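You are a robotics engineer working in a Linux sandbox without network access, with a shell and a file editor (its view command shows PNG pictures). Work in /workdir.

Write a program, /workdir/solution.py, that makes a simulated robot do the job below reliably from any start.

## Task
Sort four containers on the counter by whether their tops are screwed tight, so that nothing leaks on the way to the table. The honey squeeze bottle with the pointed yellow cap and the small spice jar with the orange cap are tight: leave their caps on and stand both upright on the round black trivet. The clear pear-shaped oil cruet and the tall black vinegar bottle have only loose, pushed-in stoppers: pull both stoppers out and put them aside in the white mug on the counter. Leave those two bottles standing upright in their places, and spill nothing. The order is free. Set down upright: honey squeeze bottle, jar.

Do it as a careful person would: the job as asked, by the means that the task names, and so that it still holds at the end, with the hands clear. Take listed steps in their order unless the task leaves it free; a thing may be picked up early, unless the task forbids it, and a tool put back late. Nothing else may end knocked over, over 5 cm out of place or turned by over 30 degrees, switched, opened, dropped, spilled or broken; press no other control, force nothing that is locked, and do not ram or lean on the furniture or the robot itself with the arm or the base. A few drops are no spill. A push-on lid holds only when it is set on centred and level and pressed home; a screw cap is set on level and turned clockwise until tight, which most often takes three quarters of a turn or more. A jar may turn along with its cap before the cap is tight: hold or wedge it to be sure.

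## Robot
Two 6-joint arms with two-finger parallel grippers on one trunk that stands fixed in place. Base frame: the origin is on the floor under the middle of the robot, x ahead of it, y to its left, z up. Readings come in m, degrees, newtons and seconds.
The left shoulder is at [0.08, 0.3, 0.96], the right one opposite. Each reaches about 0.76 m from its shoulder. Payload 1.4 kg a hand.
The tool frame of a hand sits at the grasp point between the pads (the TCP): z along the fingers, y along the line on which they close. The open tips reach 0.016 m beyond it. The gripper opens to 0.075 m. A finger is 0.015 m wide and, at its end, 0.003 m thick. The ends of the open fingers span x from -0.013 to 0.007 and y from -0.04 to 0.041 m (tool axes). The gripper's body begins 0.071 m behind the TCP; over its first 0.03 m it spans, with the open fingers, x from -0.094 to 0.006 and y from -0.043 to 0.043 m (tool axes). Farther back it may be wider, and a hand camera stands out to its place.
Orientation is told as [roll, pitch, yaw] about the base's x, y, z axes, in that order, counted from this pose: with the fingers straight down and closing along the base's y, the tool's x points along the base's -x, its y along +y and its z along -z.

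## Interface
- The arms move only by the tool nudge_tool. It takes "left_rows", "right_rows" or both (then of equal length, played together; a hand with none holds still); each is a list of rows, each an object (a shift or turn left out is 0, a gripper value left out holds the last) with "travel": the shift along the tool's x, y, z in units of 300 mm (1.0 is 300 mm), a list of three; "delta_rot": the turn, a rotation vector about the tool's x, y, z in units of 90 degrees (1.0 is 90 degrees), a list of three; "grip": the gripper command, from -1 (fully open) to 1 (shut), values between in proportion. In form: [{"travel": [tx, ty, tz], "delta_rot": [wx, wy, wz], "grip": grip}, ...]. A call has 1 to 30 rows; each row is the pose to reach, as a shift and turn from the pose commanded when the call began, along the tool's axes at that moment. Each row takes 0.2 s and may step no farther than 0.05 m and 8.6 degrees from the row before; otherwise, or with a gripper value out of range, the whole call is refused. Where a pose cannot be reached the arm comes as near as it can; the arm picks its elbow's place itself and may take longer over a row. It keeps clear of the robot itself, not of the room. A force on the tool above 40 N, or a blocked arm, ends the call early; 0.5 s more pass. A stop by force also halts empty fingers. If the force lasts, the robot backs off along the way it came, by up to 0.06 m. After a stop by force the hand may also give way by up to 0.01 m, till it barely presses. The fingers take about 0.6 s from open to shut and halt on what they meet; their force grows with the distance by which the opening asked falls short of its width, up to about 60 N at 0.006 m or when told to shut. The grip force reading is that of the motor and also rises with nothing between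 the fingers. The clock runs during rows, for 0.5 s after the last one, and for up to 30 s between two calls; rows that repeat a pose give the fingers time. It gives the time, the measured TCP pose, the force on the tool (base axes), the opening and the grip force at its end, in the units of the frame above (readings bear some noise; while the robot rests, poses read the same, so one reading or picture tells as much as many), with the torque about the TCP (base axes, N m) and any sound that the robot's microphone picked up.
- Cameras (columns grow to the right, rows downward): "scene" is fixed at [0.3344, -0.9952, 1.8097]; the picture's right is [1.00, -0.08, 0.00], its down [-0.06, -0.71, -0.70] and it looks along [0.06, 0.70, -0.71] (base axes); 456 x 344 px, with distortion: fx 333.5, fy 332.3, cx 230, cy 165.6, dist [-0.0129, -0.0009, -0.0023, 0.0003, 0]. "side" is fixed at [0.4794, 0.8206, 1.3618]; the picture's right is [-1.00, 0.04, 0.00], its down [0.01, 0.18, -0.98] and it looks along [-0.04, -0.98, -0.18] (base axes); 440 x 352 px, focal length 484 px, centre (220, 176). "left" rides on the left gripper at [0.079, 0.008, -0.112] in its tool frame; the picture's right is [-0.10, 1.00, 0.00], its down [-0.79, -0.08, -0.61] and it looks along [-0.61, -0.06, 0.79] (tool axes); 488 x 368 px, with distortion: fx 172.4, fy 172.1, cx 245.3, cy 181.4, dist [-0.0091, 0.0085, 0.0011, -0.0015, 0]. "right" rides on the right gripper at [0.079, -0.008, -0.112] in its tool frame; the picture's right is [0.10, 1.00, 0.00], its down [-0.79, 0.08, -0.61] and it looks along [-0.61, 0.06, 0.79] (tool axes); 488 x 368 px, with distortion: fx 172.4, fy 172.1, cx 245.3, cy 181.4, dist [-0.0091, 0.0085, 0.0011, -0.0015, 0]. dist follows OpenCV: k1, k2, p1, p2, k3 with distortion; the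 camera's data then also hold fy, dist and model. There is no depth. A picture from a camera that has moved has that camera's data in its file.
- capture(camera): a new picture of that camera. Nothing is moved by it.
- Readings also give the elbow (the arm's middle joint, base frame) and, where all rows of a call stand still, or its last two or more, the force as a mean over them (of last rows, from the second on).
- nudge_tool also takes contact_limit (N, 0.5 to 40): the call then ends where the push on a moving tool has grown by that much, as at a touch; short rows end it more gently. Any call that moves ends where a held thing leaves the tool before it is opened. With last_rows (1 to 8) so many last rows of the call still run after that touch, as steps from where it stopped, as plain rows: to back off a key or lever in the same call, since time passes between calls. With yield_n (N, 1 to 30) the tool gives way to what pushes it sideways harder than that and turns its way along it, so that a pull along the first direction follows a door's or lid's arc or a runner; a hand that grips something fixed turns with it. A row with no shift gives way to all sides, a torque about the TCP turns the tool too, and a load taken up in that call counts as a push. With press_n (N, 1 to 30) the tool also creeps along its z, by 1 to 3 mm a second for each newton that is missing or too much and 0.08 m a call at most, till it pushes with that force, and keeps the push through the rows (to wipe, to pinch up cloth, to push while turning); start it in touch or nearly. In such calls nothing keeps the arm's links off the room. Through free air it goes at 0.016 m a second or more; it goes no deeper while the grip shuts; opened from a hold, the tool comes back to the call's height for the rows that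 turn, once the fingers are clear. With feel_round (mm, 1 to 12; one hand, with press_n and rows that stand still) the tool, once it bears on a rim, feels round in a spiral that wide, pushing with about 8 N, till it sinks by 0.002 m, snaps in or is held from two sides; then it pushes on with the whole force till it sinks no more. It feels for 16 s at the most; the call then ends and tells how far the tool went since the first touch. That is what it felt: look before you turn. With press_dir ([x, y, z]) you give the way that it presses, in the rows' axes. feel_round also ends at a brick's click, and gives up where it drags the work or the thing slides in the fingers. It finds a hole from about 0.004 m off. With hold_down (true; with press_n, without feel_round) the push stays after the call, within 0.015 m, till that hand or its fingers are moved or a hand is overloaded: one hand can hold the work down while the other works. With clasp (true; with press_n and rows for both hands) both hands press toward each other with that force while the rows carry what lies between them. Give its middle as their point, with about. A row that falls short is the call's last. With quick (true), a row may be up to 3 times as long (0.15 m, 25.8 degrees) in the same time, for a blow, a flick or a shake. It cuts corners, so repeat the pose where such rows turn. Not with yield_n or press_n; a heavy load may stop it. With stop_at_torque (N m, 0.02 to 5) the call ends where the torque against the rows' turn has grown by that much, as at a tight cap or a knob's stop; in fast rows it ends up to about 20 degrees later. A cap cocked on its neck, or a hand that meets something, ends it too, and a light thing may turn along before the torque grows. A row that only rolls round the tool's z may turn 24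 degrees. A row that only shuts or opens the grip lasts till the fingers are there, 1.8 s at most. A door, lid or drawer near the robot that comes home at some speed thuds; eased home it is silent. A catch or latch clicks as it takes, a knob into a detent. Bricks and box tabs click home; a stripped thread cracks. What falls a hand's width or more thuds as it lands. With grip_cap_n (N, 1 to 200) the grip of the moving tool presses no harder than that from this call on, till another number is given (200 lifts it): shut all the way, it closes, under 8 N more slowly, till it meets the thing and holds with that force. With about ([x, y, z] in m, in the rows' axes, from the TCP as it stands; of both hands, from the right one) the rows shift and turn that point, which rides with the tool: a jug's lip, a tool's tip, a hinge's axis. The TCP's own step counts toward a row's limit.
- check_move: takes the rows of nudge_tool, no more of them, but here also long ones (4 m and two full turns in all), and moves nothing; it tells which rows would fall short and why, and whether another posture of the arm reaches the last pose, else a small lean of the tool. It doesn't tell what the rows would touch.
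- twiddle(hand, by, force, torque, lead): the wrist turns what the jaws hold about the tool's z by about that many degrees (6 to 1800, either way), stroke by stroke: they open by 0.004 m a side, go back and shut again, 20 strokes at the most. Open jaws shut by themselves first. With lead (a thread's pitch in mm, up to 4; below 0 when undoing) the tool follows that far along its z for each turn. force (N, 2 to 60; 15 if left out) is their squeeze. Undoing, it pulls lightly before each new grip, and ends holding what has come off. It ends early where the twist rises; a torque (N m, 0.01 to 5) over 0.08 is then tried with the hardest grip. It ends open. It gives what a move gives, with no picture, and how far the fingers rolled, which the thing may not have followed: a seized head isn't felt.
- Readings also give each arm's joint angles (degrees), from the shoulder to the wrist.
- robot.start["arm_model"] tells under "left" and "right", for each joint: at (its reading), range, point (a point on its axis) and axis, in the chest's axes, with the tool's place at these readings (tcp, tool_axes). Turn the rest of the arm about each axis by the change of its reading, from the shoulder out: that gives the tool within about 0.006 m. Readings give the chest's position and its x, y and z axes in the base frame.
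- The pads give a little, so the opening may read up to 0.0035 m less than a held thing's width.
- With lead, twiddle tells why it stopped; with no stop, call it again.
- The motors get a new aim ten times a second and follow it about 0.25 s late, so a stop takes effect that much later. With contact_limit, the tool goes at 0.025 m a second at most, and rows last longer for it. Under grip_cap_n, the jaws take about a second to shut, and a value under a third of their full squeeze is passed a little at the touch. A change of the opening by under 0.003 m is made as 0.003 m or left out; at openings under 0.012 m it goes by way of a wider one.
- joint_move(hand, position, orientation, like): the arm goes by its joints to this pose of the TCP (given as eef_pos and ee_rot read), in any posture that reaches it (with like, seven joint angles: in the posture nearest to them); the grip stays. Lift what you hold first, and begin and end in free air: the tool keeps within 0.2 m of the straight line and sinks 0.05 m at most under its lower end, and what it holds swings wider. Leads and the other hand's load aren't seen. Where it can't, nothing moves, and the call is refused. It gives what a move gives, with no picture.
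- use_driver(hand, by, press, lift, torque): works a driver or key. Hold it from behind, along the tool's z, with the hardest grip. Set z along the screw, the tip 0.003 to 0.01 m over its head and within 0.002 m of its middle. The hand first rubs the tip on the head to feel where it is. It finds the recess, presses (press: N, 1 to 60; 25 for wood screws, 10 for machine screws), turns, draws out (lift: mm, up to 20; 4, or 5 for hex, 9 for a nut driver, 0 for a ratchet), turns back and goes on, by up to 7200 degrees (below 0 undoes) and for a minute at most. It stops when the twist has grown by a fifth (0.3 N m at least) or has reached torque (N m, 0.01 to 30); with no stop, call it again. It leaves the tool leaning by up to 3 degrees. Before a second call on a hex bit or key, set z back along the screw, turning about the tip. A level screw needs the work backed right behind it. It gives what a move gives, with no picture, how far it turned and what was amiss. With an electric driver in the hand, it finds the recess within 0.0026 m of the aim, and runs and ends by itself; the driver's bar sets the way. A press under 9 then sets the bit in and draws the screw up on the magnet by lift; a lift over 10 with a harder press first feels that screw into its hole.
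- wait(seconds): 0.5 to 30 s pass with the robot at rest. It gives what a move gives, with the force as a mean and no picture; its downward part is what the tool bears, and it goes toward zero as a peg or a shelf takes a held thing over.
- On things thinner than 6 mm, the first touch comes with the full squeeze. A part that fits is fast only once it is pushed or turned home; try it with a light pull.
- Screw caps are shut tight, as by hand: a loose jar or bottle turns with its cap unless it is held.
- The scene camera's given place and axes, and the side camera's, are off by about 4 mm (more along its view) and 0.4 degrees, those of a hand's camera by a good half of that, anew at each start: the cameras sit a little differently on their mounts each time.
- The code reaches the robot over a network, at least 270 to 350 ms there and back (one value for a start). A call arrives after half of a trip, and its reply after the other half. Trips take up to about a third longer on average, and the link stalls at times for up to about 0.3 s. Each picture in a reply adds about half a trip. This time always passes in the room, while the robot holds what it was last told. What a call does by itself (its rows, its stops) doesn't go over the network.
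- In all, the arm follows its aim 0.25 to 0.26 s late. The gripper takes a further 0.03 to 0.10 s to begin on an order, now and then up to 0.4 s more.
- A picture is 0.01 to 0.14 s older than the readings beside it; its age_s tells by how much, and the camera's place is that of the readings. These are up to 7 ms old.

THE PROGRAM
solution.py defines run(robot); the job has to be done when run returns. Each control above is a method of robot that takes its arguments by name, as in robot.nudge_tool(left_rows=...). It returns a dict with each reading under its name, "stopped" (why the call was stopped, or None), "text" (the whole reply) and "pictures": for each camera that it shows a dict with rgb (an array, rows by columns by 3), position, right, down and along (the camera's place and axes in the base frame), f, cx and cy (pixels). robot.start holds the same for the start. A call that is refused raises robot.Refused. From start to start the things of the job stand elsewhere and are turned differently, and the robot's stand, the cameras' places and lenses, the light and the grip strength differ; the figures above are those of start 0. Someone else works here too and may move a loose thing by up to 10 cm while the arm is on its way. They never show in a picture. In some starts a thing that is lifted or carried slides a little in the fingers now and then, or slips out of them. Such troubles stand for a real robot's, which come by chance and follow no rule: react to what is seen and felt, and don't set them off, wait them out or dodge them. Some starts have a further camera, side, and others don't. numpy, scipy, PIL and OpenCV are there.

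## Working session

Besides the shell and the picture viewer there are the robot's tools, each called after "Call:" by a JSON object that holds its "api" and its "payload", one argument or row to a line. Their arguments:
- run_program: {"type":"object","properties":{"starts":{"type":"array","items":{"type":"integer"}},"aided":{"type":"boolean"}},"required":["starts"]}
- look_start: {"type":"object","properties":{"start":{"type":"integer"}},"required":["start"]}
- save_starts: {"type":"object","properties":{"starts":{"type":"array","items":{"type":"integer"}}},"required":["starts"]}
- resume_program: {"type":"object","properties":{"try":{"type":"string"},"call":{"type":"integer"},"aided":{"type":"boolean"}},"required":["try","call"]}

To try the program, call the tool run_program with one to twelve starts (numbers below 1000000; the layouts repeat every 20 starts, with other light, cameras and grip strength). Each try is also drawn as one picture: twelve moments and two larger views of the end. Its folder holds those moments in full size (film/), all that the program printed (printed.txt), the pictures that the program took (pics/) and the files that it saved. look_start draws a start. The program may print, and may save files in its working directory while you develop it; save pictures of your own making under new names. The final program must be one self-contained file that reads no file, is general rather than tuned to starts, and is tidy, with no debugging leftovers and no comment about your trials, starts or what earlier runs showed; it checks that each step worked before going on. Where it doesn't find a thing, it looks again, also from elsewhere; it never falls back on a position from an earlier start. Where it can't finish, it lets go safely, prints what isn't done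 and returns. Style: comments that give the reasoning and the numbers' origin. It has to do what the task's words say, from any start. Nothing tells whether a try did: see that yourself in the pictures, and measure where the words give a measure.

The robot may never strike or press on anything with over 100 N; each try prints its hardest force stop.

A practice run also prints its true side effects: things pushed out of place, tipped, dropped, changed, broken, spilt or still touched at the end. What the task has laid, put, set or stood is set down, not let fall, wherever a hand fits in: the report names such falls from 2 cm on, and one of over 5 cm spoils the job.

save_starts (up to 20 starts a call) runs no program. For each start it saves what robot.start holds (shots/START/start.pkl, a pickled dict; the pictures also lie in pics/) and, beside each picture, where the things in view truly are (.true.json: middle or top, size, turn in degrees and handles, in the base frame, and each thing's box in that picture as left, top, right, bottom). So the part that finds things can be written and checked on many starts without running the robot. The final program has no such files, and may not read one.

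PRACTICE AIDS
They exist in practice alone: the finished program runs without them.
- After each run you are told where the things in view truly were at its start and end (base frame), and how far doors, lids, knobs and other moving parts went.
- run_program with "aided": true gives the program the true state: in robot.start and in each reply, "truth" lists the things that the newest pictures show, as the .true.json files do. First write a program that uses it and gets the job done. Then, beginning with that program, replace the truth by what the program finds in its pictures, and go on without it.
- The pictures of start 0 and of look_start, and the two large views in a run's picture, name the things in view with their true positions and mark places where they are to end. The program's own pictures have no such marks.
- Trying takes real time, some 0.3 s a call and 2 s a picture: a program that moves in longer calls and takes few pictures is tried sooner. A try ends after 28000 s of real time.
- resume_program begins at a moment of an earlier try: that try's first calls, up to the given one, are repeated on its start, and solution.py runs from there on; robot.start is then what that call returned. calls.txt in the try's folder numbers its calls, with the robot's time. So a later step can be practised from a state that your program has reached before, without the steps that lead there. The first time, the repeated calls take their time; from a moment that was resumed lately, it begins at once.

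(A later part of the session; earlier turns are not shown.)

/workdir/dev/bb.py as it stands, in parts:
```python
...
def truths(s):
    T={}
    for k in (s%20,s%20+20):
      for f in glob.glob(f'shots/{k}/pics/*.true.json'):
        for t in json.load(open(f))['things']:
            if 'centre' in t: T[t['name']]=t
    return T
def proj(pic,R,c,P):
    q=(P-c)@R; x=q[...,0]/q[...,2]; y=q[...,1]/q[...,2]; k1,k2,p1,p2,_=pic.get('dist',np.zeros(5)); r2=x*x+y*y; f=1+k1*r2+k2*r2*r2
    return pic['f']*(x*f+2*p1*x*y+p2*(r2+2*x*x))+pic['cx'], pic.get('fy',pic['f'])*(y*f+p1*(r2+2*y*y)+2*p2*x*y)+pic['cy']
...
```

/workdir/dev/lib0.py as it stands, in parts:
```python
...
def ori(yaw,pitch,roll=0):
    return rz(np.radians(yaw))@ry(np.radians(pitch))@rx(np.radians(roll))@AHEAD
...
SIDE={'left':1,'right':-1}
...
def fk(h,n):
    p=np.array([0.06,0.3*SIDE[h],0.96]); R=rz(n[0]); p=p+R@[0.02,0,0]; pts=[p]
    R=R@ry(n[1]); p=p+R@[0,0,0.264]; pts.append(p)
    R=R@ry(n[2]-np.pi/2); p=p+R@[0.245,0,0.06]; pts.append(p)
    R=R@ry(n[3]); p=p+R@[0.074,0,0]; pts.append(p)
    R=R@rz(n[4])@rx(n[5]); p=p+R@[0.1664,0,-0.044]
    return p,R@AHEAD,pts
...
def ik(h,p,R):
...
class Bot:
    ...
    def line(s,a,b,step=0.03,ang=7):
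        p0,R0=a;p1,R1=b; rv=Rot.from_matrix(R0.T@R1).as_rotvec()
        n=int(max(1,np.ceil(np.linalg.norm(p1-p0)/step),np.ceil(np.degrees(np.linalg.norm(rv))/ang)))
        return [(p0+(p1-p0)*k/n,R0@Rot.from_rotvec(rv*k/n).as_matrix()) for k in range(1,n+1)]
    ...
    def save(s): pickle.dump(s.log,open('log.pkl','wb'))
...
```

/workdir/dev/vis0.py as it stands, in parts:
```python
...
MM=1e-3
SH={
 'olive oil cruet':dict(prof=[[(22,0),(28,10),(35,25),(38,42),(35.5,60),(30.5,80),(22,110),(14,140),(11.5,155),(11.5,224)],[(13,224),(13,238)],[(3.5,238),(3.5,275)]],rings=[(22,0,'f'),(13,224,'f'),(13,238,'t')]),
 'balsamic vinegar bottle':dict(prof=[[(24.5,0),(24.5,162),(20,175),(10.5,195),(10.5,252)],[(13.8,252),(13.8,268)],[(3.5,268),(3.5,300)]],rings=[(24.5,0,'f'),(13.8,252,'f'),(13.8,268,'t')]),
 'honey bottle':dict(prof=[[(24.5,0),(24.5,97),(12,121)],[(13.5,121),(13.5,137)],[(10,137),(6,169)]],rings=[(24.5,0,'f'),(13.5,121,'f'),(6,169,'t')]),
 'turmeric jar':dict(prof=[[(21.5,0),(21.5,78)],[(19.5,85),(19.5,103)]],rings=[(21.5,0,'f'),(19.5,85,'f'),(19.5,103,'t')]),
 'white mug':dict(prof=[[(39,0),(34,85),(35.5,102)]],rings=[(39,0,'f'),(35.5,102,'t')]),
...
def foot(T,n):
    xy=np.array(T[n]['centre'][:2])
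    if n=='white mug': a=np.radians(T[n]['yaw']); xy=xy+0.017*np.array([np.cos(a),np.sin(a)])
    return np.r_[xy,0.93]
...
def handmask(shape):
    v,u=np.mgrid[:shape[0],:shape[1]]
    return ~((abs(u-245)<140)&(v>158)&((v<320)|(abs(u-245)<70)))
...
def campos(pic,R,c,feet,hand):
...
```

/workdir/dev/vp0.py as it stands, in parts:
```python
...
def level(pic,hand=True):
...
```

View /workdir/dev/z.png

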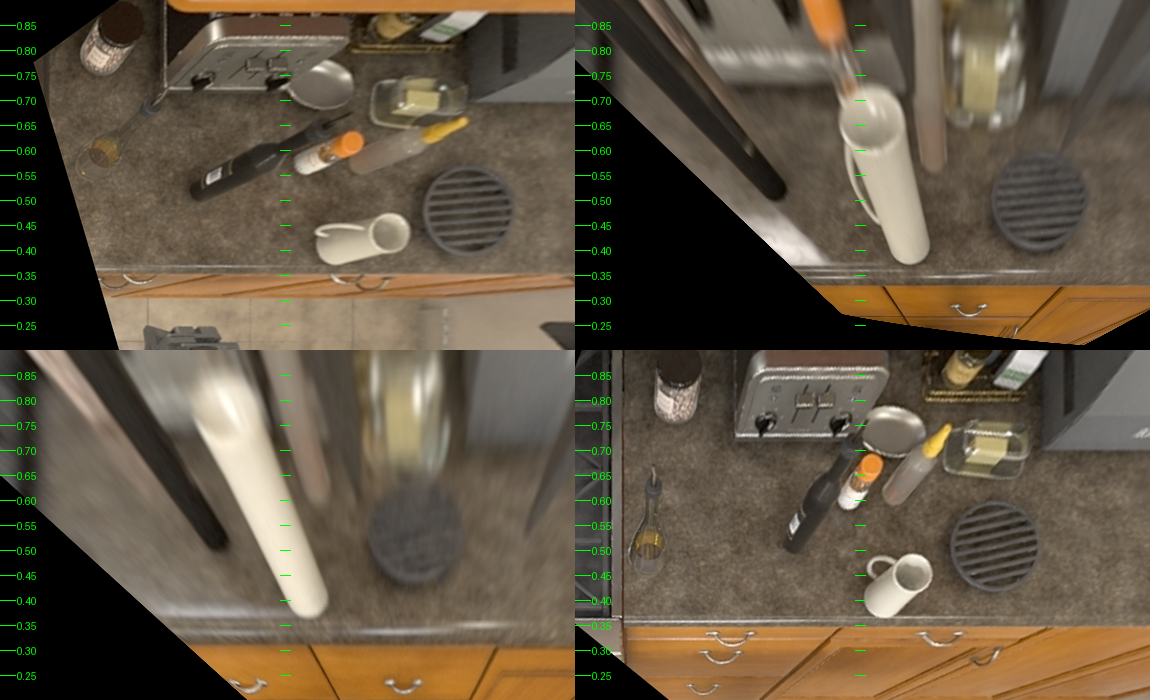

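```bash
cd /workdir
python - <<'E'
exec(open('dev/lib0.py').read())
for q in ([0,-22,80,82,0,0],[-10,-20,78,82,0,0],[-55,-15,88,55,50,0],[-60,-20,90,65,48,35],[-60,-15,82,70,42,40],[-55,-18,84,72,40,38]):
    p,R,pts=fk('left',np.radians(q)); c=p+R@[0.079,0.008,-0.112]; a=R@[-0.61,-0.06,0.79]
    print(q,p,'cam',c,'along',a,'y',R[:,1],'elbow',pts[1])
E
```

```text
[0, -22, 80, 82, 0, 0] [0.2779 0.3    1.173 ] cam [0.1454 0.308  1.2081] along [ 0.9751 -0.06   -0.2131] y [0. 1. 0.] elbow [-0.0189  0.3     1.2048]
[-10, -20, 78, 82, 0, 0] [0.2831 0.2607 1.1764] cam [0.154  0.2916 1.2114] along [ 0.9499 -0.2284 -0.2131] y [0.1736 0.9848 0.    ] elbow [-0.0092  0.3122  1.2081]
[-55, -15, 88, 55, 50, 0] [0.3273 0.1405 1.1979] cam [0.198  0.1845 1.1838] along [ 0.9298 -0.3401  0.1398] y [0.1803 0.8632 0.4716] elbow [0.0323 0.3396 1.215 ]
[-60, -20, 90, 65, 48, 35] [0.2976 0.1696 1.205 ] cam [0.1942 0.2516 1.2427] along [ 0.7334 -0.6302 -0.2545] y [0.4623 0.2956 0.836 ] elbow [0.0249 0.3609 1.2081]
[-60, -15, 82, 70, 42, 40] [0.3001 0.1488 1.2123] cam [0.2102 0.2392 1.2632] along [ 0.6328 -0.6899 -0.3514] y [0.5533 0.1803 0.8133] elbow [0.0358 0.3419 1.215 ]
[-55, -18, 84, 72, 40, 38] [0.2995 0.1806 1.2056] cam [0.2041 0.2647 1.2572] along [ 0.6764 -0.6453 -0.3548] y [0.5625 0.2491 0.7884] elbow [0.0247 0.3504 1.2111]
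```

```bash
cd /workdir; python - <<'E'
exec(open('dev/lib0.py').read())
for p,yaw,pit in (((0.30,0.26,1.19),-15,48),((0.31,0.09,1.17),-10,42),((0.31,0.09,1.15),0,40),((0.31,0.08,1.17),-20,45),((0.31,0.10,1.17),-10,40)):
    R=ori(yaw,pit); q=ik('left',np.array(p),R); c=p+R@[0.079,0.008,-0.112]; a=R@[-0.61,-0.06,0.79]
    print(p,None if q is None else np.round(np.degrees(q)),'cam',c,'along',a)
E
```

```text
(0.3, 0.26, 1.19) [ -7. -17.  73.  82.  -5.   6.] cam [0.173  0.3023 1.2204] along [ 0.9329 -0.3121 -0.1789]
(0.31, 0.09, 1.17) [-51.  -5.  73.  72.  29. -30.] cam [0.1774 0.1215 1.1862] along [ 0.9697 -0.2319 -0.0753]
(0.31, 0.09, 1.15) [-54.  -5.  78.  72.  38. -42.] cam [0.1734 0.098  1.1615] along [ 0.9973 -0.06   -0.0405]
(0.31, 0.08, 1.17) [-48.  -4.  71.  72.  20. -21.] cam [0.1858 0.1337 1.1933] along [ 0.9097 -0.395  -0.1273]
(0.31, 0.1, 1.17) [-50.  -8.  77.  69.  30. -29.] cam [0.1769 0.1316 1.1815] along [ 0.9717 -0.2323 -0.0405]
```

```bash
cd /workdir; cat > dev/col.py <<'E'
import sys; sys.path.insert(0,'dev')
from vis0 import *
import os
res=[r for r in pickle.load(open('dev/cal.pkl','rb')) if r['sc']>60]
if not os.path.exists('dev/fix.pkl'):
    fx=[]
    for s in range(40):
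        T=truths(s); feet={n:foot(T,n) for n in SH}
        for cam in ('scene','side'):
            pic=pickle.load(open(f'shots/{s}/start.pkl','rb'))['pictures'][cam]
            Q,sg,N=level(pic,False); R=Q@np.array([pic['right'],pic['down'],pic['along']]).T; c=np.array(pic['position'])
            d,sc=campos(pic,R,c,feet,False); fx.append(dict(s=s,cam=cam,Q=Q,d=d,sc=sc,c=c,R=R,pic=pic))
    pickle.dump(fx,open('dev/fix.pkl','wb'))
fx=pickle.load(open('dev/fix.pkl','rb'))
for cam in ('scene','side'):
    D=np.array([r['d']@r['R'] for r in fx if r['cam']==cam and r['sc']>90])*1000; print(cam,len(D),D.mean(0),D.std(0),np.array([np.degrees(Rot.from_matrix(r['Q']).as_rotvec()) for r in fx if r['cam']==cam]).std(0))
def col(rgb):
    l=np.log(cv2.GaussianBlur(rgb.astype(np.float32),(0,0),0.6)+12); return np.stack([l.mean(2),l[...,0]-l[...,1],l[...,1]-l[...,2]],2)
parts={'oil':('olive oil cruet',30,(15,55)),'glass':('olive oil cruet',14,(100,200)),'ccollar':('olive oil cruet',13,(228,234)),'cspout':('olive oil cruet',2,(245,270)),'vin':('balsamic vinegar bottle',24,(15,150)),'vneck':('balsamic vinegar bottle',10,(200,245)),'vcollar':('balsamic vinegar bottle',13,(256,264)),
 'hbody':('honey bottle',24,(10,80)),'hcap':('honey bottle',10,(125,150)),'jbody':('turmeric jar',21,(10,60)),'jcap':('turmeric jar',19,(90,100)),'mug':('white mug',35,(15,90)),'triv':('trivet',0,0)}
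A={k:[] for k in parts}; refs=[]
for r in res+fx:
    T=truths(r['s']); C=col(r['pic']['rgb']); c=r['c']+r['d']; 
    def samp(P):
        u,v=proj(r['pic'],r['R'],c,P); ok=(u>0)&(v>0)&(u<C.shape[1]-1)&(v<C.shape[0]-1)&(((P-c)@r['R'])[:,2]>0.05)
        u,v=u[ok].round().astype(int),v[ok].round().astype(int)
        if r['cam'] in SIDE: k=handmask(C.shape)[v,u]; u,v=u[k],v[k]
        return C[v,u]
    X,Y=np.meshgrid(np.arange(.51,.7,.01),np.arange(-.55,.3,.01)); cs=samp(np.c_[X.ravel(),Y.ravel(),0*X.ravel()+.93])
    if len(cs)<100: continue
    ref=np.median(cs,0); refs.append(np.r_[ref,1.48*np.median(abs(cs-ref),0)])
    for k,(n,rad,zz) in parts.items():
        f=foot(T,n); ph=np.arctan2(*(c-f)[1::-1])
        if k=='triv': a=np.random.rand(60)*7; q=np.sqrt(np.random.rand(60))*.08; P=f+np.c_[q*np.cos(a),q*np.sin(a),0*a+.016]
        else:
            a,z=np.meshgrid(ph+np.array([-.5,0,.5]),np.linspace(*zz,6)*MM); a=a.ravel(); P=f+np.c_[rad*MM*np.cos(a),rad*MM*np.sin(a),z.ravel()]
        s=samp(P)
        if len(s)>10: A[k].append(np.r_[np.median(s,0)-ref,np.median(s,0)])
print('ref',np.percentile(refs,[5,50,95],axis=0))
for k in A: print(k.ljust(8),len(A[k]),' | '.join(' '.join(f'{x:5.2f}' for x in np.percentile(np.array(A[k])[:,i],[10,25,50,75,90])) for i in range(4)))
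E
time python dev/col.py
```

```text
scene 40 [-0.1662  0.1913 -6.7205] [2.1895 2.4728 8.9972] [0.2019 0.2751 0.2172]
side 40 [ 1.1867  0.1467 -3.3723] [2.7571 2.5848 6.1863] [0.1704 0.1564 0.1854]
ref [[3.9059 0.0817 0.1208 0.1533 0.0237 0.0298]
 [4.1137 0.1325 0.1815 0.2096 0.0357 0.0444]
 [4.3345 0.197  0.2494 0.3665 0.058  0.0749]]
oil      125 -0.13  0.03  0.12  0.18  0.29 |  0.01  0.03  0.05  0.08  0.10 |  0.02  0.08  0.13  0.22  0.27 |  3.96  4.08  4.27  4.36  4.46
glass    137 -0.19 -0.08  0.03  0.19  0.30 | -0.07 -0.06 -0.04 -0.02 -0.01 | -0.06 -0.04 -0.01  0.02  0.04 |  3.88  3.97  4.12  4.32  4.51
ccollar  126 -0.60 -0.51 -0.36 -0.19 -0.06 | -0.11 -0.10 -0.08 -0.06 -0.04 | -0.15 -0.14 -0.12 -0.09 -0.05 |  3.39  3.56  3.76  3.98  4.15
cspout   120 -0.17 -0.01  0.25  0.65  0.82 | -0.08 -0.07 -0.05 -0.02  0.01 | -0.11 -0.09 -0.07 -0.03  0.02 |  3.83  4.03  4.40  4.81  4.98
vin      149 -0.94 -0.84 -0.70 -0.50 -0.30 | -0.06 -0.05 -0.03 -0.02 -0.00 | -0.10 -0.08 -0.06 -0.03 -0.01 |  3.08  3.23  3.42  3.68  3.85
vneck    124 -0.90 -0.82 -0.70 -0.58 -0.30 | -0.08 -0.06 -0.04 -0.03 -0.02 | -0.12 -0.08 -0.06 -0.05 -0.03 |  3.08  3.24  3.38  3.68  3.88
vcollar  118 -0.67 -0.54 -0.42 -0.25 -0.08 | -0.11 -0.09 -0.08 -0.07 -0.05 | -0.16 -0.14 -0.12 -0.10 -0.08 |  3.31  3.46  3.68  3.94  4.12
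hbody    151  0.08  0.17  0.27  0.36  0.43 |  0.00  0.02  0.05  0.06  0.08 | -0.03 -0.01  0.01  0.03  0.04 |  4.09  4.22  4.41  4.52  4.62
hcap     134  0.17  0.37  0.52  0.63  0.74 |  0.13  0.14  0.16  0.17  0.19 |  0.67  0.74  0.84  0.95  0.98 |  4.17  4.39  4.64  4.80  4.92
jbody    154  0.10  0.33  0.69  0.92  1.03 | -0.08 -0.06 -0.05  0.00  0.16 | -0.10 -0.08 -0.06 -0.02  0.23 |  4.13  4.41  4.78  5.04  5.18
jcap     146 -0.10  0.12  0.36  0.48  0.56 |  0.43  0.46  0.49  0.52  0.54 |  0.56  0.65  0.74  0.81  0.86 |  3.90  4.20  4.47  4.66  4.74
mug      152  0.36  0.62  0.87  0.98  1.09 | -0.08 -0.07 -0.06 -0.04 -0.02 | -0.07 -0.05 -0.03 -0.02  0.00 |  4.44  4.63  5.00  5.16  5.26
triv     147 -0.39 -0.34 -0.24 -0.18 -0.11 | -0.08 -0.07 -0.06 -0.04 -0.03 | -0.14 -0.12 -0.10 -0.08 -0.06 |  3.65  3.77  3.86  3.95  4.05
real	0m40.282s
user	0m35.443s
sys	0m5.862s
```

```bash
mkdir -p /workdir/src; cd /workdir; cat > src/a_head.py <<'E'
"""Stands the honey bottle and the spice jar on the trivet, and puts the stoppers of
the oil cruet and the vinegar bottle into the mug.

The things are found by laying their outlines and colours over the pictures of all
cameras. The same pictures calibrate the arms, whose readings are some degrees off.
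Each hand looks again just before it grips or lets go. A stopper sits tighter than
its bottle weighs, so one hand holds the bottle down while the other one pulls.

Units are metres, degrees and newtons, in the base frame, unless a name says otherwise.
"""
from dataclasses import dataclass, field

import cv2
import numpy as np
from scipy.ndimage import maximum_filter
from scipy.optimize import least_squares
from scipy.sparse.csgraph import dijkstra
from scipy.spatial import cKDTree
from scipy.spatial.transform import Rotation

MM = 0.001
UP = np.array([0.0, 0.0, 1.0])
COUNTER = 0.93  # height of the worktop


def turn(axis, degrees):
    """Rotation matrices about x, y or z (axis 0, 1, 2), one for each angle."""
    angle = np.radians(np.asarray(degrees, float))
    i, j = (axis + 1) % 3, (axis + 2) % 3
    m = np.zeros(angle.shape + (3, 3))
    m[..., axis, axis] = 1
    m[..., i, i] = m[..., j, j] = np.cos(angle)
    m[..., j, i] = np.sin(angle)
    m[..., i, j] = -np.sin(angle)
    return m


def from_vector(degrees):
    return Rotation.from_rotvec(degrees, degrees=True).as_matrix()


def to_vector(matrix):
    return Rotation.from_matrix(matrix).as_rotvec(degrees=True)


def transposed(matrix):
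    return np.swapaxes(matrix, -1, -2)


def grid(*axes):
    """All combinations of the given values, one in each row."""
    return np.stack(np.meshgrid(*axes, indexing="ij"), -1).reshape(-1, len(axes))


def span(low, high, step):
    return np.arange(low, high + step / 2, step)


def norm(vectors):
    return np.linalg.norm(vectors, axis=-1)


E
cat > src/b_things.py <<'E'
# ---------------------------------------------------------------------------- things

# Colours are (log brightness, log red/green, log green/blue) less those of the worktop
# in the same picture, which takes out exposure and colour cast: (mean, spread).
COLOURS = {
    "orange": ((0.35, 0.49, 0.74), (0.6, 0.09, 0.20)),
    "yellow": ((0.50, 0.16, 0.85), (0.5, 0.08, 0.25)),
    "amber": ((0.30, 0.05, 0.01), (0.2, 0.06, 0.08)),
    "oil": ((0.12, 0.07, 0.30), (0.4, 0.08, 0.15)),
    "black": ((-0.85, -0.04, -0.06), (0.35, 0.08, 0.10)),
    "slate": ((-0.40, -0.08, -0.12), (0.35, 0.05, 0.06)),
    "white": ((0.95, -0.06, -0.03), (0.4, 0.05, 0.07)),
    "iron": ((-0.30, -0.07, -0.11), (0.3, 0.05, 0.06)),
    "wood": ((0.20, 0.45, 0.85), (0.9, 0.20, 0.35)),
}


@dataclass
class Part:
    """A round piece of a thing. Sizes are measured in calibrated pictures, in mm."""
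    profile: tuple  # (radius, height above the thing's foot), from the bottom up
    colour: str = None
    rims: tuple = ()  # which ends of the profile show as an edge: 0 bottom, -1 top

    def __post_init__(self):
        self.profile = np.array(self.profile, float) * MM


@dataclass(eq=False)
class Thing:
    name: str
    body: list
    stopper: list = field(default_factory=list)  # its parts, while it sits in the neck
    foot: np.ndarray = None  # middle of the underside; None while that is unknown
    stand: int = 0  # counts the places where it has stood
    handle: float = None  # the direction in which a handle stands out

    @property
    def parts(self):
        return self.body + self.stopper

    @property
    def radius(self):
        return max(part.profile[:, 0].max() for part in self.parts)

    @property
    def height(self):
        return max(part.profile[:, 1].max() for part in self.parts)


def make_things():
    return {
        "mug": Thing("mug", [Part([(39, 0), (34, 85), (35.5, 102)], "white", (0, -1))]),
        "jar": Thing("spice jar", [
            Part([(21.5, 0), (21.5, 78)], None, (0,)),
            Part([(19.5, 85), (19.5, 103)], "orange", (0, -1))]),
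        "honey": Thing("honey bottle", [
            Part([(24.5, 0), (24.5, 97), (12, 121)], "amber", (0,)),
            Part([(13.5, 121), (13.5, 137)], "yellow", (0,)),
            Part([(10, 137), (6, 169)], "yellow", (-1,))]),
        "vinegar": Thing("vinegar bottle", [
            Part([(24.5, 0), (24.5, 162), (20, 175)], "black", (0,)),
            Part([(20, 175), (10.5, 195), (10.5, 252)], "black")], [
            Part([(13.8, 252), (13.8, 268)], "slate", (0, -1)),
            Part([(3.5, 268), (3.5, 305)])]),
        "trivet": Thing("trivet", [Part([(90, 0), (90, 18)], "iron", (0, -1))]),
        "cruet": Thing("oil cruet", [
            Part([(22, 0), (28, 10), (35, 25), (38, 42), (35.5, 60)], "oil", (0,)),
            Part([(35.5, 60), (30.5, 80), (22, 110), (14, 140), (11.5, 155), (11.5, 224)])], [
            Part([(13, 224), (13, 238)], "slate", (0, -1)),
            Part([(3.5, 238), (3.5, 283)])]),
    }


E
cat > src/c_arm.py <<'E'
# ------------------------------------------------------------------------------ arms

# Link lengths and joint ranges are those of robot.start["arm_model"]. The joints are
# counted so that both arms share the same formulas.
UPPER_ARM = 0.264
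FOREARM = np.array([0.245, 0.0, 0.06])
WRIST = 0.074
WRIST_TO_TCP = np.array([0.044, 0.0, 0.1664])  # in the tool's axes
LEVEL_TOOL = np.array([[0.0, 0, 1], [0, 1, 0], [-1, 0, 0]])  # fingers ahead, camera below
DOWN_TOOL = np.diag([-1.0, 1, -1])  # the pose from which ee_rot is counted
# The elbow is straight at 14 degrees; the arm follows rows only some degrees short of it.
JOINT_LOW = np.array([-140, -80, 24, -85, -80, -110])
JOINT_HIGH = np.array([140, 110, 165, 85, 80, 110])
STIFFNESS = np.array([80, 80, 80, 10, 10, 10])  # N m/rad, from the sag under known loads

# How far an arm may truly be from its readings (standard deviations): offsets of the six
# joints, shift and tilt of its base, shift and turn of its camera on the mount.
ARM_SPREAD = np.r_[0.8, 0.8, 1.0, 3.5, 2.5, 4.0, [0.006] * 3, 0.3, 0.8, 0.3,
                   [0.002] * 3, [0.25] * 3]
HAND_DOWN = np.array([0.0, 20, 80, 80, 0, 0])  # about where the read TCP is the true one


def forward(side, joints):
    """TCP, tool axes, and the places of shoulder, elbow and the two wrist joints."""
    q = np.moveaxis(np.asarray(joints, float), -1, 0)
    axes = turn(2, q[0])
    shoulder = np.array([0.06, 0.3 * side, 0.96]) + axes @ [0.02, 0, 0]
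    axes = axes @ turn(1, q[1])
    elbow = shoulder + axes @ [0, 0, UPPER_ARM]
    axes = axes @ turn(1, q[2] - 90)
    wrist = elbow + axes @ FOREARM
    axes = axes @ turn(1, q[3])
    swivel = wrist + axes @ [WRIST, 0, 0]
    axes = axes @ turn(2, q[4]) @ turn(0, q[5]) @ LEVEL_TOOL
    return swivel + axes @ WRIST_TO_TCP, axes, np.stack([shoulder, elbow, wrist, swivel], -2)


def inverse(side, tcp, axes):
    """Joints for a pose, with the elbow up; NaN where the arm is too short."""
    x, y, z = np.moveaxis(tcp - axes @ WRIST_TO_TCP - [0.06, 0.3 * side, 0.96], -1, 0)
    base = np.degrees(np.arctan2(y, x))
    rest = turn(2, -base) @ axes @ LEVEL_TOOL.T
    swivel = np.degrees(np.arcsin(np.clip(rest[..., 1, 0], -1, 1)))
    dip = np.arctan2(-rest[..., 2, 0], rest[..., 0, 0])
    rest = turn(2, -swivel) @ turn(1, -np.degrees(dip)) @ rest
    roll = np.degrees(np.arctan2(rest[..., 2, 1], rest[..., 1, 1]))
    out, high = np.hypot(x, y) - 0.02 - WRIST * np.cos(dip), z + WRIST * np.sin(dip)
    a, b = UPPER_ARM, norm(FOREARM)
    cosine = (out ** 2 + high ** 2 - a * a - b * b) / (2 * a * b)
    bend = np.arccos(np.where(abs(cosine) < 1, cosine, np.nan))
    shoulder = np.arctan2(out, high) - np.arctan2(b * np.sin(bend), a + b * np.cos(bend))
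    elbow = bend + np.arctan2(FOREARM[2], FOREARM[0])
    pitches = np.degrees([shoulder, elbow, dip - shoulder - elbow + np.pi / 2])
    return np.stack([base, *pitches, swivel, roll], -1)


def tool_axes(pose):
    """A pose is (x, y, z, yaw, pitch): the fingers close level and point down by pitch."""
    return turn(2, pose[..., 3]) @ turn(1, pose[..., 4]) @ LEVEL_TOOL


def hand_balls(opening):
    """The hand as groups of balls (x, y, z, radius) in the tool's axes; each is convex.

    The sizes are the ones given for the gripper, filled in from pictures of it.
    """
    def block(xs, ys, zs, radius):
        points = grid(xs, ys, zs)
        return np.c_[points, np.full(len(points), radius)] * MM

    half = opening / MM / 2
    groups = []
    for s in (-1, 1):
        # A finger is a wedge: 3 mm thick at its tip, 25 mm thick and 60 mm tall at its root.
        groups.append(np.vstack([
            block([-10, 4], [s * (half + 2)], [12], 4),
            block([-14, 3], [s * (half + 5)], [-3], 6),
            block([-22, 1], [s * (half + 8)], [-20], 9),
            block([-38, -19, -1], [s * (half + 12)], [-39], 13)]))
    wide = max(half + 15, 33)
    groups.append(block([-78, -52, -26, 1], np.linspace(-wide, wide, 5), [-57], 11))  # slides
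    groups.append(block([-76, -44, -4], [-29, 0, 29], [-70], 14))  # rail
    groups.append(block([-44], [0], [-95, -120, -145, -170, -195], 33))  # motor
    groups.append(block([-75, -105], [0], [-160, -195], 32))  # wrist motor
    groups.append(block([10, 35, 60], [0], [-127], 10))  # camera stalk
    groups.append(block([86], [0], [-124], 18))  # camera
    return groups


class Arm:
    """One arm: what it reads, what it was told, and where it truly is."""

    def __init__(self, name, side):
        self.name, self.side = name, side
        self.error = np.zeros(len(ARM_SPREAD))
        self.joints = self.opening = self.command = None
        self.load = None  # the balls of what it holds, in the tool's axes

    def read(self, reply):
        q = reply[self.name + "_joint angles"]
        s = self.side
        rough = np.array([-s * q[0], q[1], q[3], q[4], s * (q[5] - 90), -s * q[6]])
        turned = Rotation.from_euler("xyz", reply[self.name + "_ee_rot"], degrees=True)
        self.measured = np.array(reply[self.name + "_eef_pos"]), turned.as_matrix() @ DOWN_TOOL
        self.joints = rough
        self.opening = reply[self.name + "_opening"]

    def mount(self, error):
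        """Turn and shift that take the arm's nominal base to its true one."""
        tilt = from_vector(error[9:12])
        read, off = forward(self.side, [HAND_DOWN, HAND_DOWN + error[:6]])[0]
        return tilt, read + error[6:9] - tilt @ off

    def place(self, joints, error=None):
        """The true TCP, tool axes and joint places at these joint readings."""
        error = self.error if error is None else error
        tilt, shift = self.mount(error)
        tcp, axes, links = forward(self.side, joints + error[:6])
        return tcp @ tilt.T + shift, tilt @ axes, links @ tilt.T + shift

    def solve(self, pose):
        """The joint readings that truly give this pose; NaN where there are none."""
        tilt, shift = self.mount(self.error)
        q = inverse(self.side, (pose[..., :3] - shift) @ tilt, tilt.T @ tool_axes(pose))
        q -= self.error[:6]
        return np.where(np.all((q >= JOINT_LOW) & (q <= JOINT_HIGH), -1)[..., None], q, np.nan)

    def pose(self, joints=None):
        tcp, axes, _ = self.place(self.joints if joints is None else joints)
        x, y, z = axes[:, 2]
        return np.r_[tcp, np.degrees([np.arctan2(y, x), np.arctan2(-z, np.hypot(x, y))])]

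    def balls(self, joints, opening, load=None):
        """The arm as groups of balls in the base frame, for any number of postures."""
        tcp, axes, links = self.place(joints)
        groups = []
        for group in hand_balls(opening) + ([] if load is None else [load]):
            centres = tcp[..., None, :] + group[:, :3] @ transposed(axes)
            radii = np.broadcast_to(group[:, 3:], centres.shape[:-1] + (1,))
            groups.append(np.concatenate([centres, radii], -1))
        for i, radii in enumerate([[50, 42, 42, 42, 55], [55, 50, 45, 42, 40, 40, 42], [42, 40]]):
            share = np.linspace(0, 1, len(radii))[:, None]
            centres = links[..., i, None, :] * (1 - share) + links[..., i + 1, None, :] * share
            radii = np.broadcast_to(np.array(radii)[:, None] * MM, centres.shape[:-1] + (1,))
            groups.append(np.concatenate([centres, radii], -1))
        return groups


E
cat > src/d_view.py <<'E'
# -------------------------------------------------------------------------- pictures

# A fixed camera's error: shift across and along its view, turn (as given with the robot).
CAMERA_SPREAD = np.array([0.003, 0.003, 0.010, 0.25, 0.25, 0.25])


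def outline(parts, eye):
    """How a round thing shows to an eye at (distance, 0, height) from its foot.

    Returns points on its edges with their directions, and for each coloured part
    points on it and points just beside it.
    """
    distance, _, eye_height = eye
    points, directions, patches = [], [], []

    def ring(radius, angle, height):
        return np.stack(np.broadcast_arrays(
            radius * np.cos(angle), radius * np.sin(angle), height), -1).reshape(-1, 3)

    for part in parts:
        radii, heights = part.profile.T
        flat = radii[0] > 2 * np.ptp(heights)
        count = int(np.clip(np.ptp(heights) / 0.010, 4, 12))
        z = heights[0] + np.ptp(heights) * (np.arange(count) + 0.5) / count
        r = np.interp(z, heights, radii)
        slope = (np.interp(z + MM, heights, radii) - np.interp(z - MM, heights, radii)) / (2 * MM)
        # The line of sight grazes the surface where its normal is square to that line.
        graze = np.arccos(np.clip((r - slope * (z - eye_height)) / distance, -0.9, 0.9))
        for angle in () if flat else (graze, -graze):
            points.append(ring(r, angle, z))
            directions.append(ring(slope, angle, 1.0))
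        for end in part.rims:
            radius, height = part.profile[end]
            angle = np.linspace(-1.2, 1.2, int(np.clip(radius / 0.004, 3, 14)))
            if end and eye_height > height:  # from above, the far half is the outline
                angle = np.r_[angle + np.pi, angle] if radius > 0.03 else angle + np.pi
            points.append(ring(radius, angle, height))
            directions.append(ring(1.0, angle + np.pi / 2, 0.0))
        if part.colour and flat:
            around = np.linspace(0, 2 * np.pi, 18, endpoint=False)
            patches.append((part.colour, ring(radii[0] * np.c_[[0.5, 0.9]], around, heights[-1]),
                            ring(radii[0] + 0.02, around, 0.0)))
        elif part.colour:
            r, z, graze = r[::2], z[::2], graze[::2]
            patches.append((part.colour, ring(r, graze * np.c_[[-0.4, 0, 0.4]], z),
                            ring(r + 0.006, graze * np.c_[[-1, 1]], z)))
    return np.vstack(points), np.vstack(directions), patches


class View:
    """A picture, prepared for matching, with the best known pose of its camera."""

    def __init__(self, camera, picture, arms):
        self.camera = camera
        self.arm = arms.get(camera)
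        self.postures = [(arm, arm.joints, arm.opening, arm.load) for arm in arms.values()]
        self.focal = np.array([picture["f"], picture.get("fy", picture["f"])])
        self.centre = np.array([picture["cx"], picture["cy"]])
        self.distortion = np.array(picture.get("dist", np.zeros(5)), float)
        self.rgb = picture["rgb"]
        self.eye = np.array(picture["position"], float)
        self.axes = np.array([picture["right"], picture["down"], picture["along"]], float).T
        self.given = self.eye, self.axes
        if self.arm:
            self.joints = self.arm.joints
            tcp, axes, _ = forward(self.arm.side, self.joints)
            self.on_tool = axes.T @ (self.eye - tcp), axes.T @ self.axes
        self.lines = self.worktop = self.arm_depth = None
        self.likeness = {}

        log = np.log(cv2.GaussianBlur(self.rgb.astype(np.float32), (0, 0), 0.6) + 12)
        self.colour = np.dstack([log.mean(2), log[..., 0] - log[..., 1], log[..., 1] - log[..., 2]])
        gx, gy = (cv2.Scharr(self.colour, -1, *order) / 32 for order in ((1, 0), (0, 1)))
        xx, yy, xy = (gx * gx).sum(2), (gy * gy).sum(2), (gx * gy).sum(2)
        strength = np.sqrt(xx + yy) + 1e-6
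        # Edges count by their direction and by how they stand out from their surroundings,
        # so faint glass weighs nearly as much as a white mug; 0.04 is above the grain.
        scale = strength * (0.5 * strength + 0.5 * cv2.dilate(strength, np.ones((5, 5))) + 0.04)
        self.edges = np.dstack([(xx - yy) / scale, 2 * xy / scale])

    def project(self, points):
        """Column, row and depth of points in the base frame."""
        x, y, depth = np.moveaxis(((points - self.eye) @ self.axes).astype(np.float32), -1, 0)
        near = np.maximum(depth, 0.01)
        x, y = np.clip(x / near, -3, 3), np.clip(y / near, -3, 3)
        k1, k2, p1, p2 = self.distortion[:4].tolist()
        r2 = np.minimum(x * x + y * y, 4)
        gain = 1 + r2 * (k1 + k2 * r2) + 2 * (p1 * y + p2 * x)
        (fx, fy), (cx, cy) = self.focal.tolist(), self.centre.tolist()
        return fx * (x * gain + p2 * r2) + cx, fy * (y * gain + p1 * r2) + cy, depth

    def cover(self, depth, balls):
        """Draws a convex group of balls into a depth picture."""
        corners = grid([-1, 1], [-0.41, 0.41], [0])
        corners = np.vstack([corners, corners[:, [1, 0, 2]]]) @ self.axes.T
        u, v, z = self.project(balls[:, None, :3] + balls[:, 3, None, None] * corners)
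        ahead = z > 0.025
        if ahead.any():
            hull = cv2.convexHull(np.c_[u[ahead], v[ahead]].round().astype(np.int32))
            mask = cv2.fillConvexPoly(np.zeros(depth.shape, np.uint8), hull, 1) > 0
            depth[mask] = np.minimum(depth[mask], z[ahead].mean())

    def hide_arms(self):
        self.arm_depth = np.full(self.rgb.shape[:2], 9, np.float32)
        for arm, joints, opening, _ in self.postures:
            for group in arm.balls(joints, opening):
                self.cover(self.arm_depth, group)
        if self.arm:  # the camera's own fingers hide what stands between them, too
            self.arm_depth[self.arm_depth < 0.14] = 0

    def depth_with(self, things):
        """The depth of whatever may stand in front of a thing that is looked for."""
        depth = self.arm_depth.copy()
        for thing in things:
            for part in thing.parts if thing.height > 0.03 and thing.foot is not None else ():
                radii, heights = part.profile.T
                heights = np.clip(heights, heights[0] + radii[0] / 2, heights[-1] - radii[-1] / 2)
                self.cover(depth, np.c_[thing.foot + np.outer(heights, UP), radii])
        return depth

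    def sample(self, image, points, depth):
        """An image's values at points of the room, and whether those are in sight."""
        u, v, z = self.project(points)
        free = cv2.remap(depth, u, v, cv2.INTER_NEAREST, borderValue=-9)
        return cv2.remap(image, u, v, cv2.INTER_LINEAR), (free > z - 0.02) & (z > 0.03)

    def like(self, colour):
        if colour not in self.likeness:
            mean, spread = COLOURS[colour]
            off = ((self.colour - self.worktop - mean) / spread).astype(np.float32)
            self.likeness[colour] = np.exp(-0.5 * (off * off).sum(2))
        return self.likeness[colour]

    def match(self, parts, feet, depth):
        """For each of the feet: how well the thing shows there, and how much is in sight.

        Both are shares of the whole thing. Edges and colours count a half each.
        """
        away = self.eye - feet
        points, directions, patches = outline(
            parts, (np.median(norm(away[:, :2])), 0, np.median(away[:, 2])))
        facing = transposed(turn(2, np.degrees(np.arctan2(away[:, 1], away[:, 0]))))
        on_edge = feet[:, None] + points @ facing
        edges, seen = self.sample(self.edges, on_edge, depth)
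        u, v, _ = self.project(on_edge)
        u2, v2, _ = self.project(on_edge + MM * directions @ facing)
        du, dv = u2 - u, v2 - v
        along = (edges[..., 0] * (dv * dv - du * du) - edges[..., 1] * 2 * du * dv)
        score = (along / (du * du + dv * dv + 1e-9) * seen).mean(1)
        tint = np.zeros(len(feet))
        for colour, on, beside in patches:
            inside, seen_on = self.sample(self.like(colour), feet[:, None] + on @ facing, depth)
            outside, _ = self.sample(self.like(colour), feet[:, None] + beside @ facing, depth)
            tint += ((inside - outside.mean(1, keepdims=True)) * seen_on).mean(1) / len(patches)
        return (score + tint) / 2, seen.mean(1)

    def level(self, doubt):
        """Turns the camera so that the straight edges in the picture run with the room.

        Cupboards and appliances stand square to the base frame, so each long edge lies in
        a plane with one of its axes. Doubt is how far the camera may be off, in degrees.
        """
        grey = (255 * (self.rgb.mean(2) / 255) ** 0.6).astype(np.uint8)
        ends = cv2.createLineSegmentDetector().detect(grey)[0]
        if ends is None:
            return
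        ends = ends.reshape(-1, 2, 2).astype(float)
        length = norm(ends[:, 0] - ends[:, 1])
        column, row = ends.mean(1).astype(int).T
        room = cv2.erode(self.arm_depth, np.ones((9, 9)))[row, column] > 5
        ends, length = ends[room & (length > 14)], length[room & (length > 14)]
        if len(ends) < 15:
            return
        lens = np.array([[self.focal[0], 0, self.centre[0]], [0, self.focal[1], self.centre[1]],
                         [0, 0, 1]])
        rays = cv2.undistortPoints(ends.reshape(-1, 1, 2), lens, self.distortion).reshape(-1, 2, 2)
        rays = np.dstack([rays, np.ones((len(rays), 2))]) @ self.axes.T
        normals = np.cross(rays[:, 0], rays[:, 1])
        normals /= norm(normals)[:, None]
        turns = from_vector(grid(*[span(-np.ceil(2.5 * doubt), 2.5 * doubt, 1.0)] * 3))
        misfit = np.degrees(abs(turns @ normals.T).min(1))
        best = turns[np.argmax(np.exp(-0.5 * (misfit / 0.8) ** 2) @ length)]
        spread = np.hypot(0.15, np.degrees(0.25 / length))  # a quarter pixel over the length
        for _ in range(12):
            turned = normals @ best.T
            axis = abs(turned).argmin(1)
            misfit = np.degrees(turned[np.arange(len(axis)), axis])
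            weight = (spread * (1 + (misfit / spread / 1.5) ** 2)) ** -2.0
            slopes = np.cross(turned, np.eye(3)[axis])
            certainty = slopes.T @ (weight[:, None] * slopes) + np.eye(3) / doubt ** 2
            pull = slopes.T @ (weight * misfit) + to_vector(best) / doubt ** 2
            best = from_vector(-np.linalg.solve(certainty, pull)) @ best
        self.axes = best @ self.axes
        self.lines = self.axes, np.linalg.inv(certainty)


E
cat > dev/mk.sh <<'E'
#!/bin/bash
cd /workdir; cat src/[a-y]_*.py > ${1:-dev/sol.py}
E
chmod +x dev/mk.sh; dev/mk.sh; cat > dev/t1.py <<'E'
import sys,time,pickle; sys.path.insert(0,'dev')
import sol; from sol import *
from vis0 import truths,foot
from PIL import Image
np.set_printoptions(precision=3,suppress=True,linewidth=170)
NAME=dict(mug='white mug',jar='turmeric jar',honey='honey bottle',vinegar='balsamic vinegar bottle',trivet='trivet',cruet='olive oil cruet')
def views(f):
    arms={'left':Arm('left',1),'right':Arm('right',-1)}; V=[]
    for r in pickle.load(open(f,'rb')):
        if 'time' in r:
            for a in arms.values(): a.read(r)
        for c,p in r.get('pictures',{}).items(): V.append(View(c,p,arms))
    return arms,V
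if __name__=='__main__':
    arms,V=views('runs/008_start0/log.pkl'); arms,V2=views('runs/011_start3/log.pkl'); out=[]
    for v in [V[i] for i in (1,5,7,8)]+[V2[i] for i in (0,3,7,13,16)]:
        v.hide_arms(); im=(255*(v.rgb/255.)**.6).astype(np.uint8); m=(v.arm_depth<5).astype(np.uint8)
        im[cv2.dilate(m,np.ones((3,3)))!=m]=(0,255,0); z=np.zeros((368,488,3),np.uint8); z[:im.shape[0],:im.shape[1]]=im[::-1,::-1] if v.arm else im; out.append(z)
    Image.fromarray(np.vstack([np.hstack(out[i:i+3]) for i in (0,3,6)])).save('dev/z.png')
E
python dev/t1.py && echo ok
```

```text
ok
```

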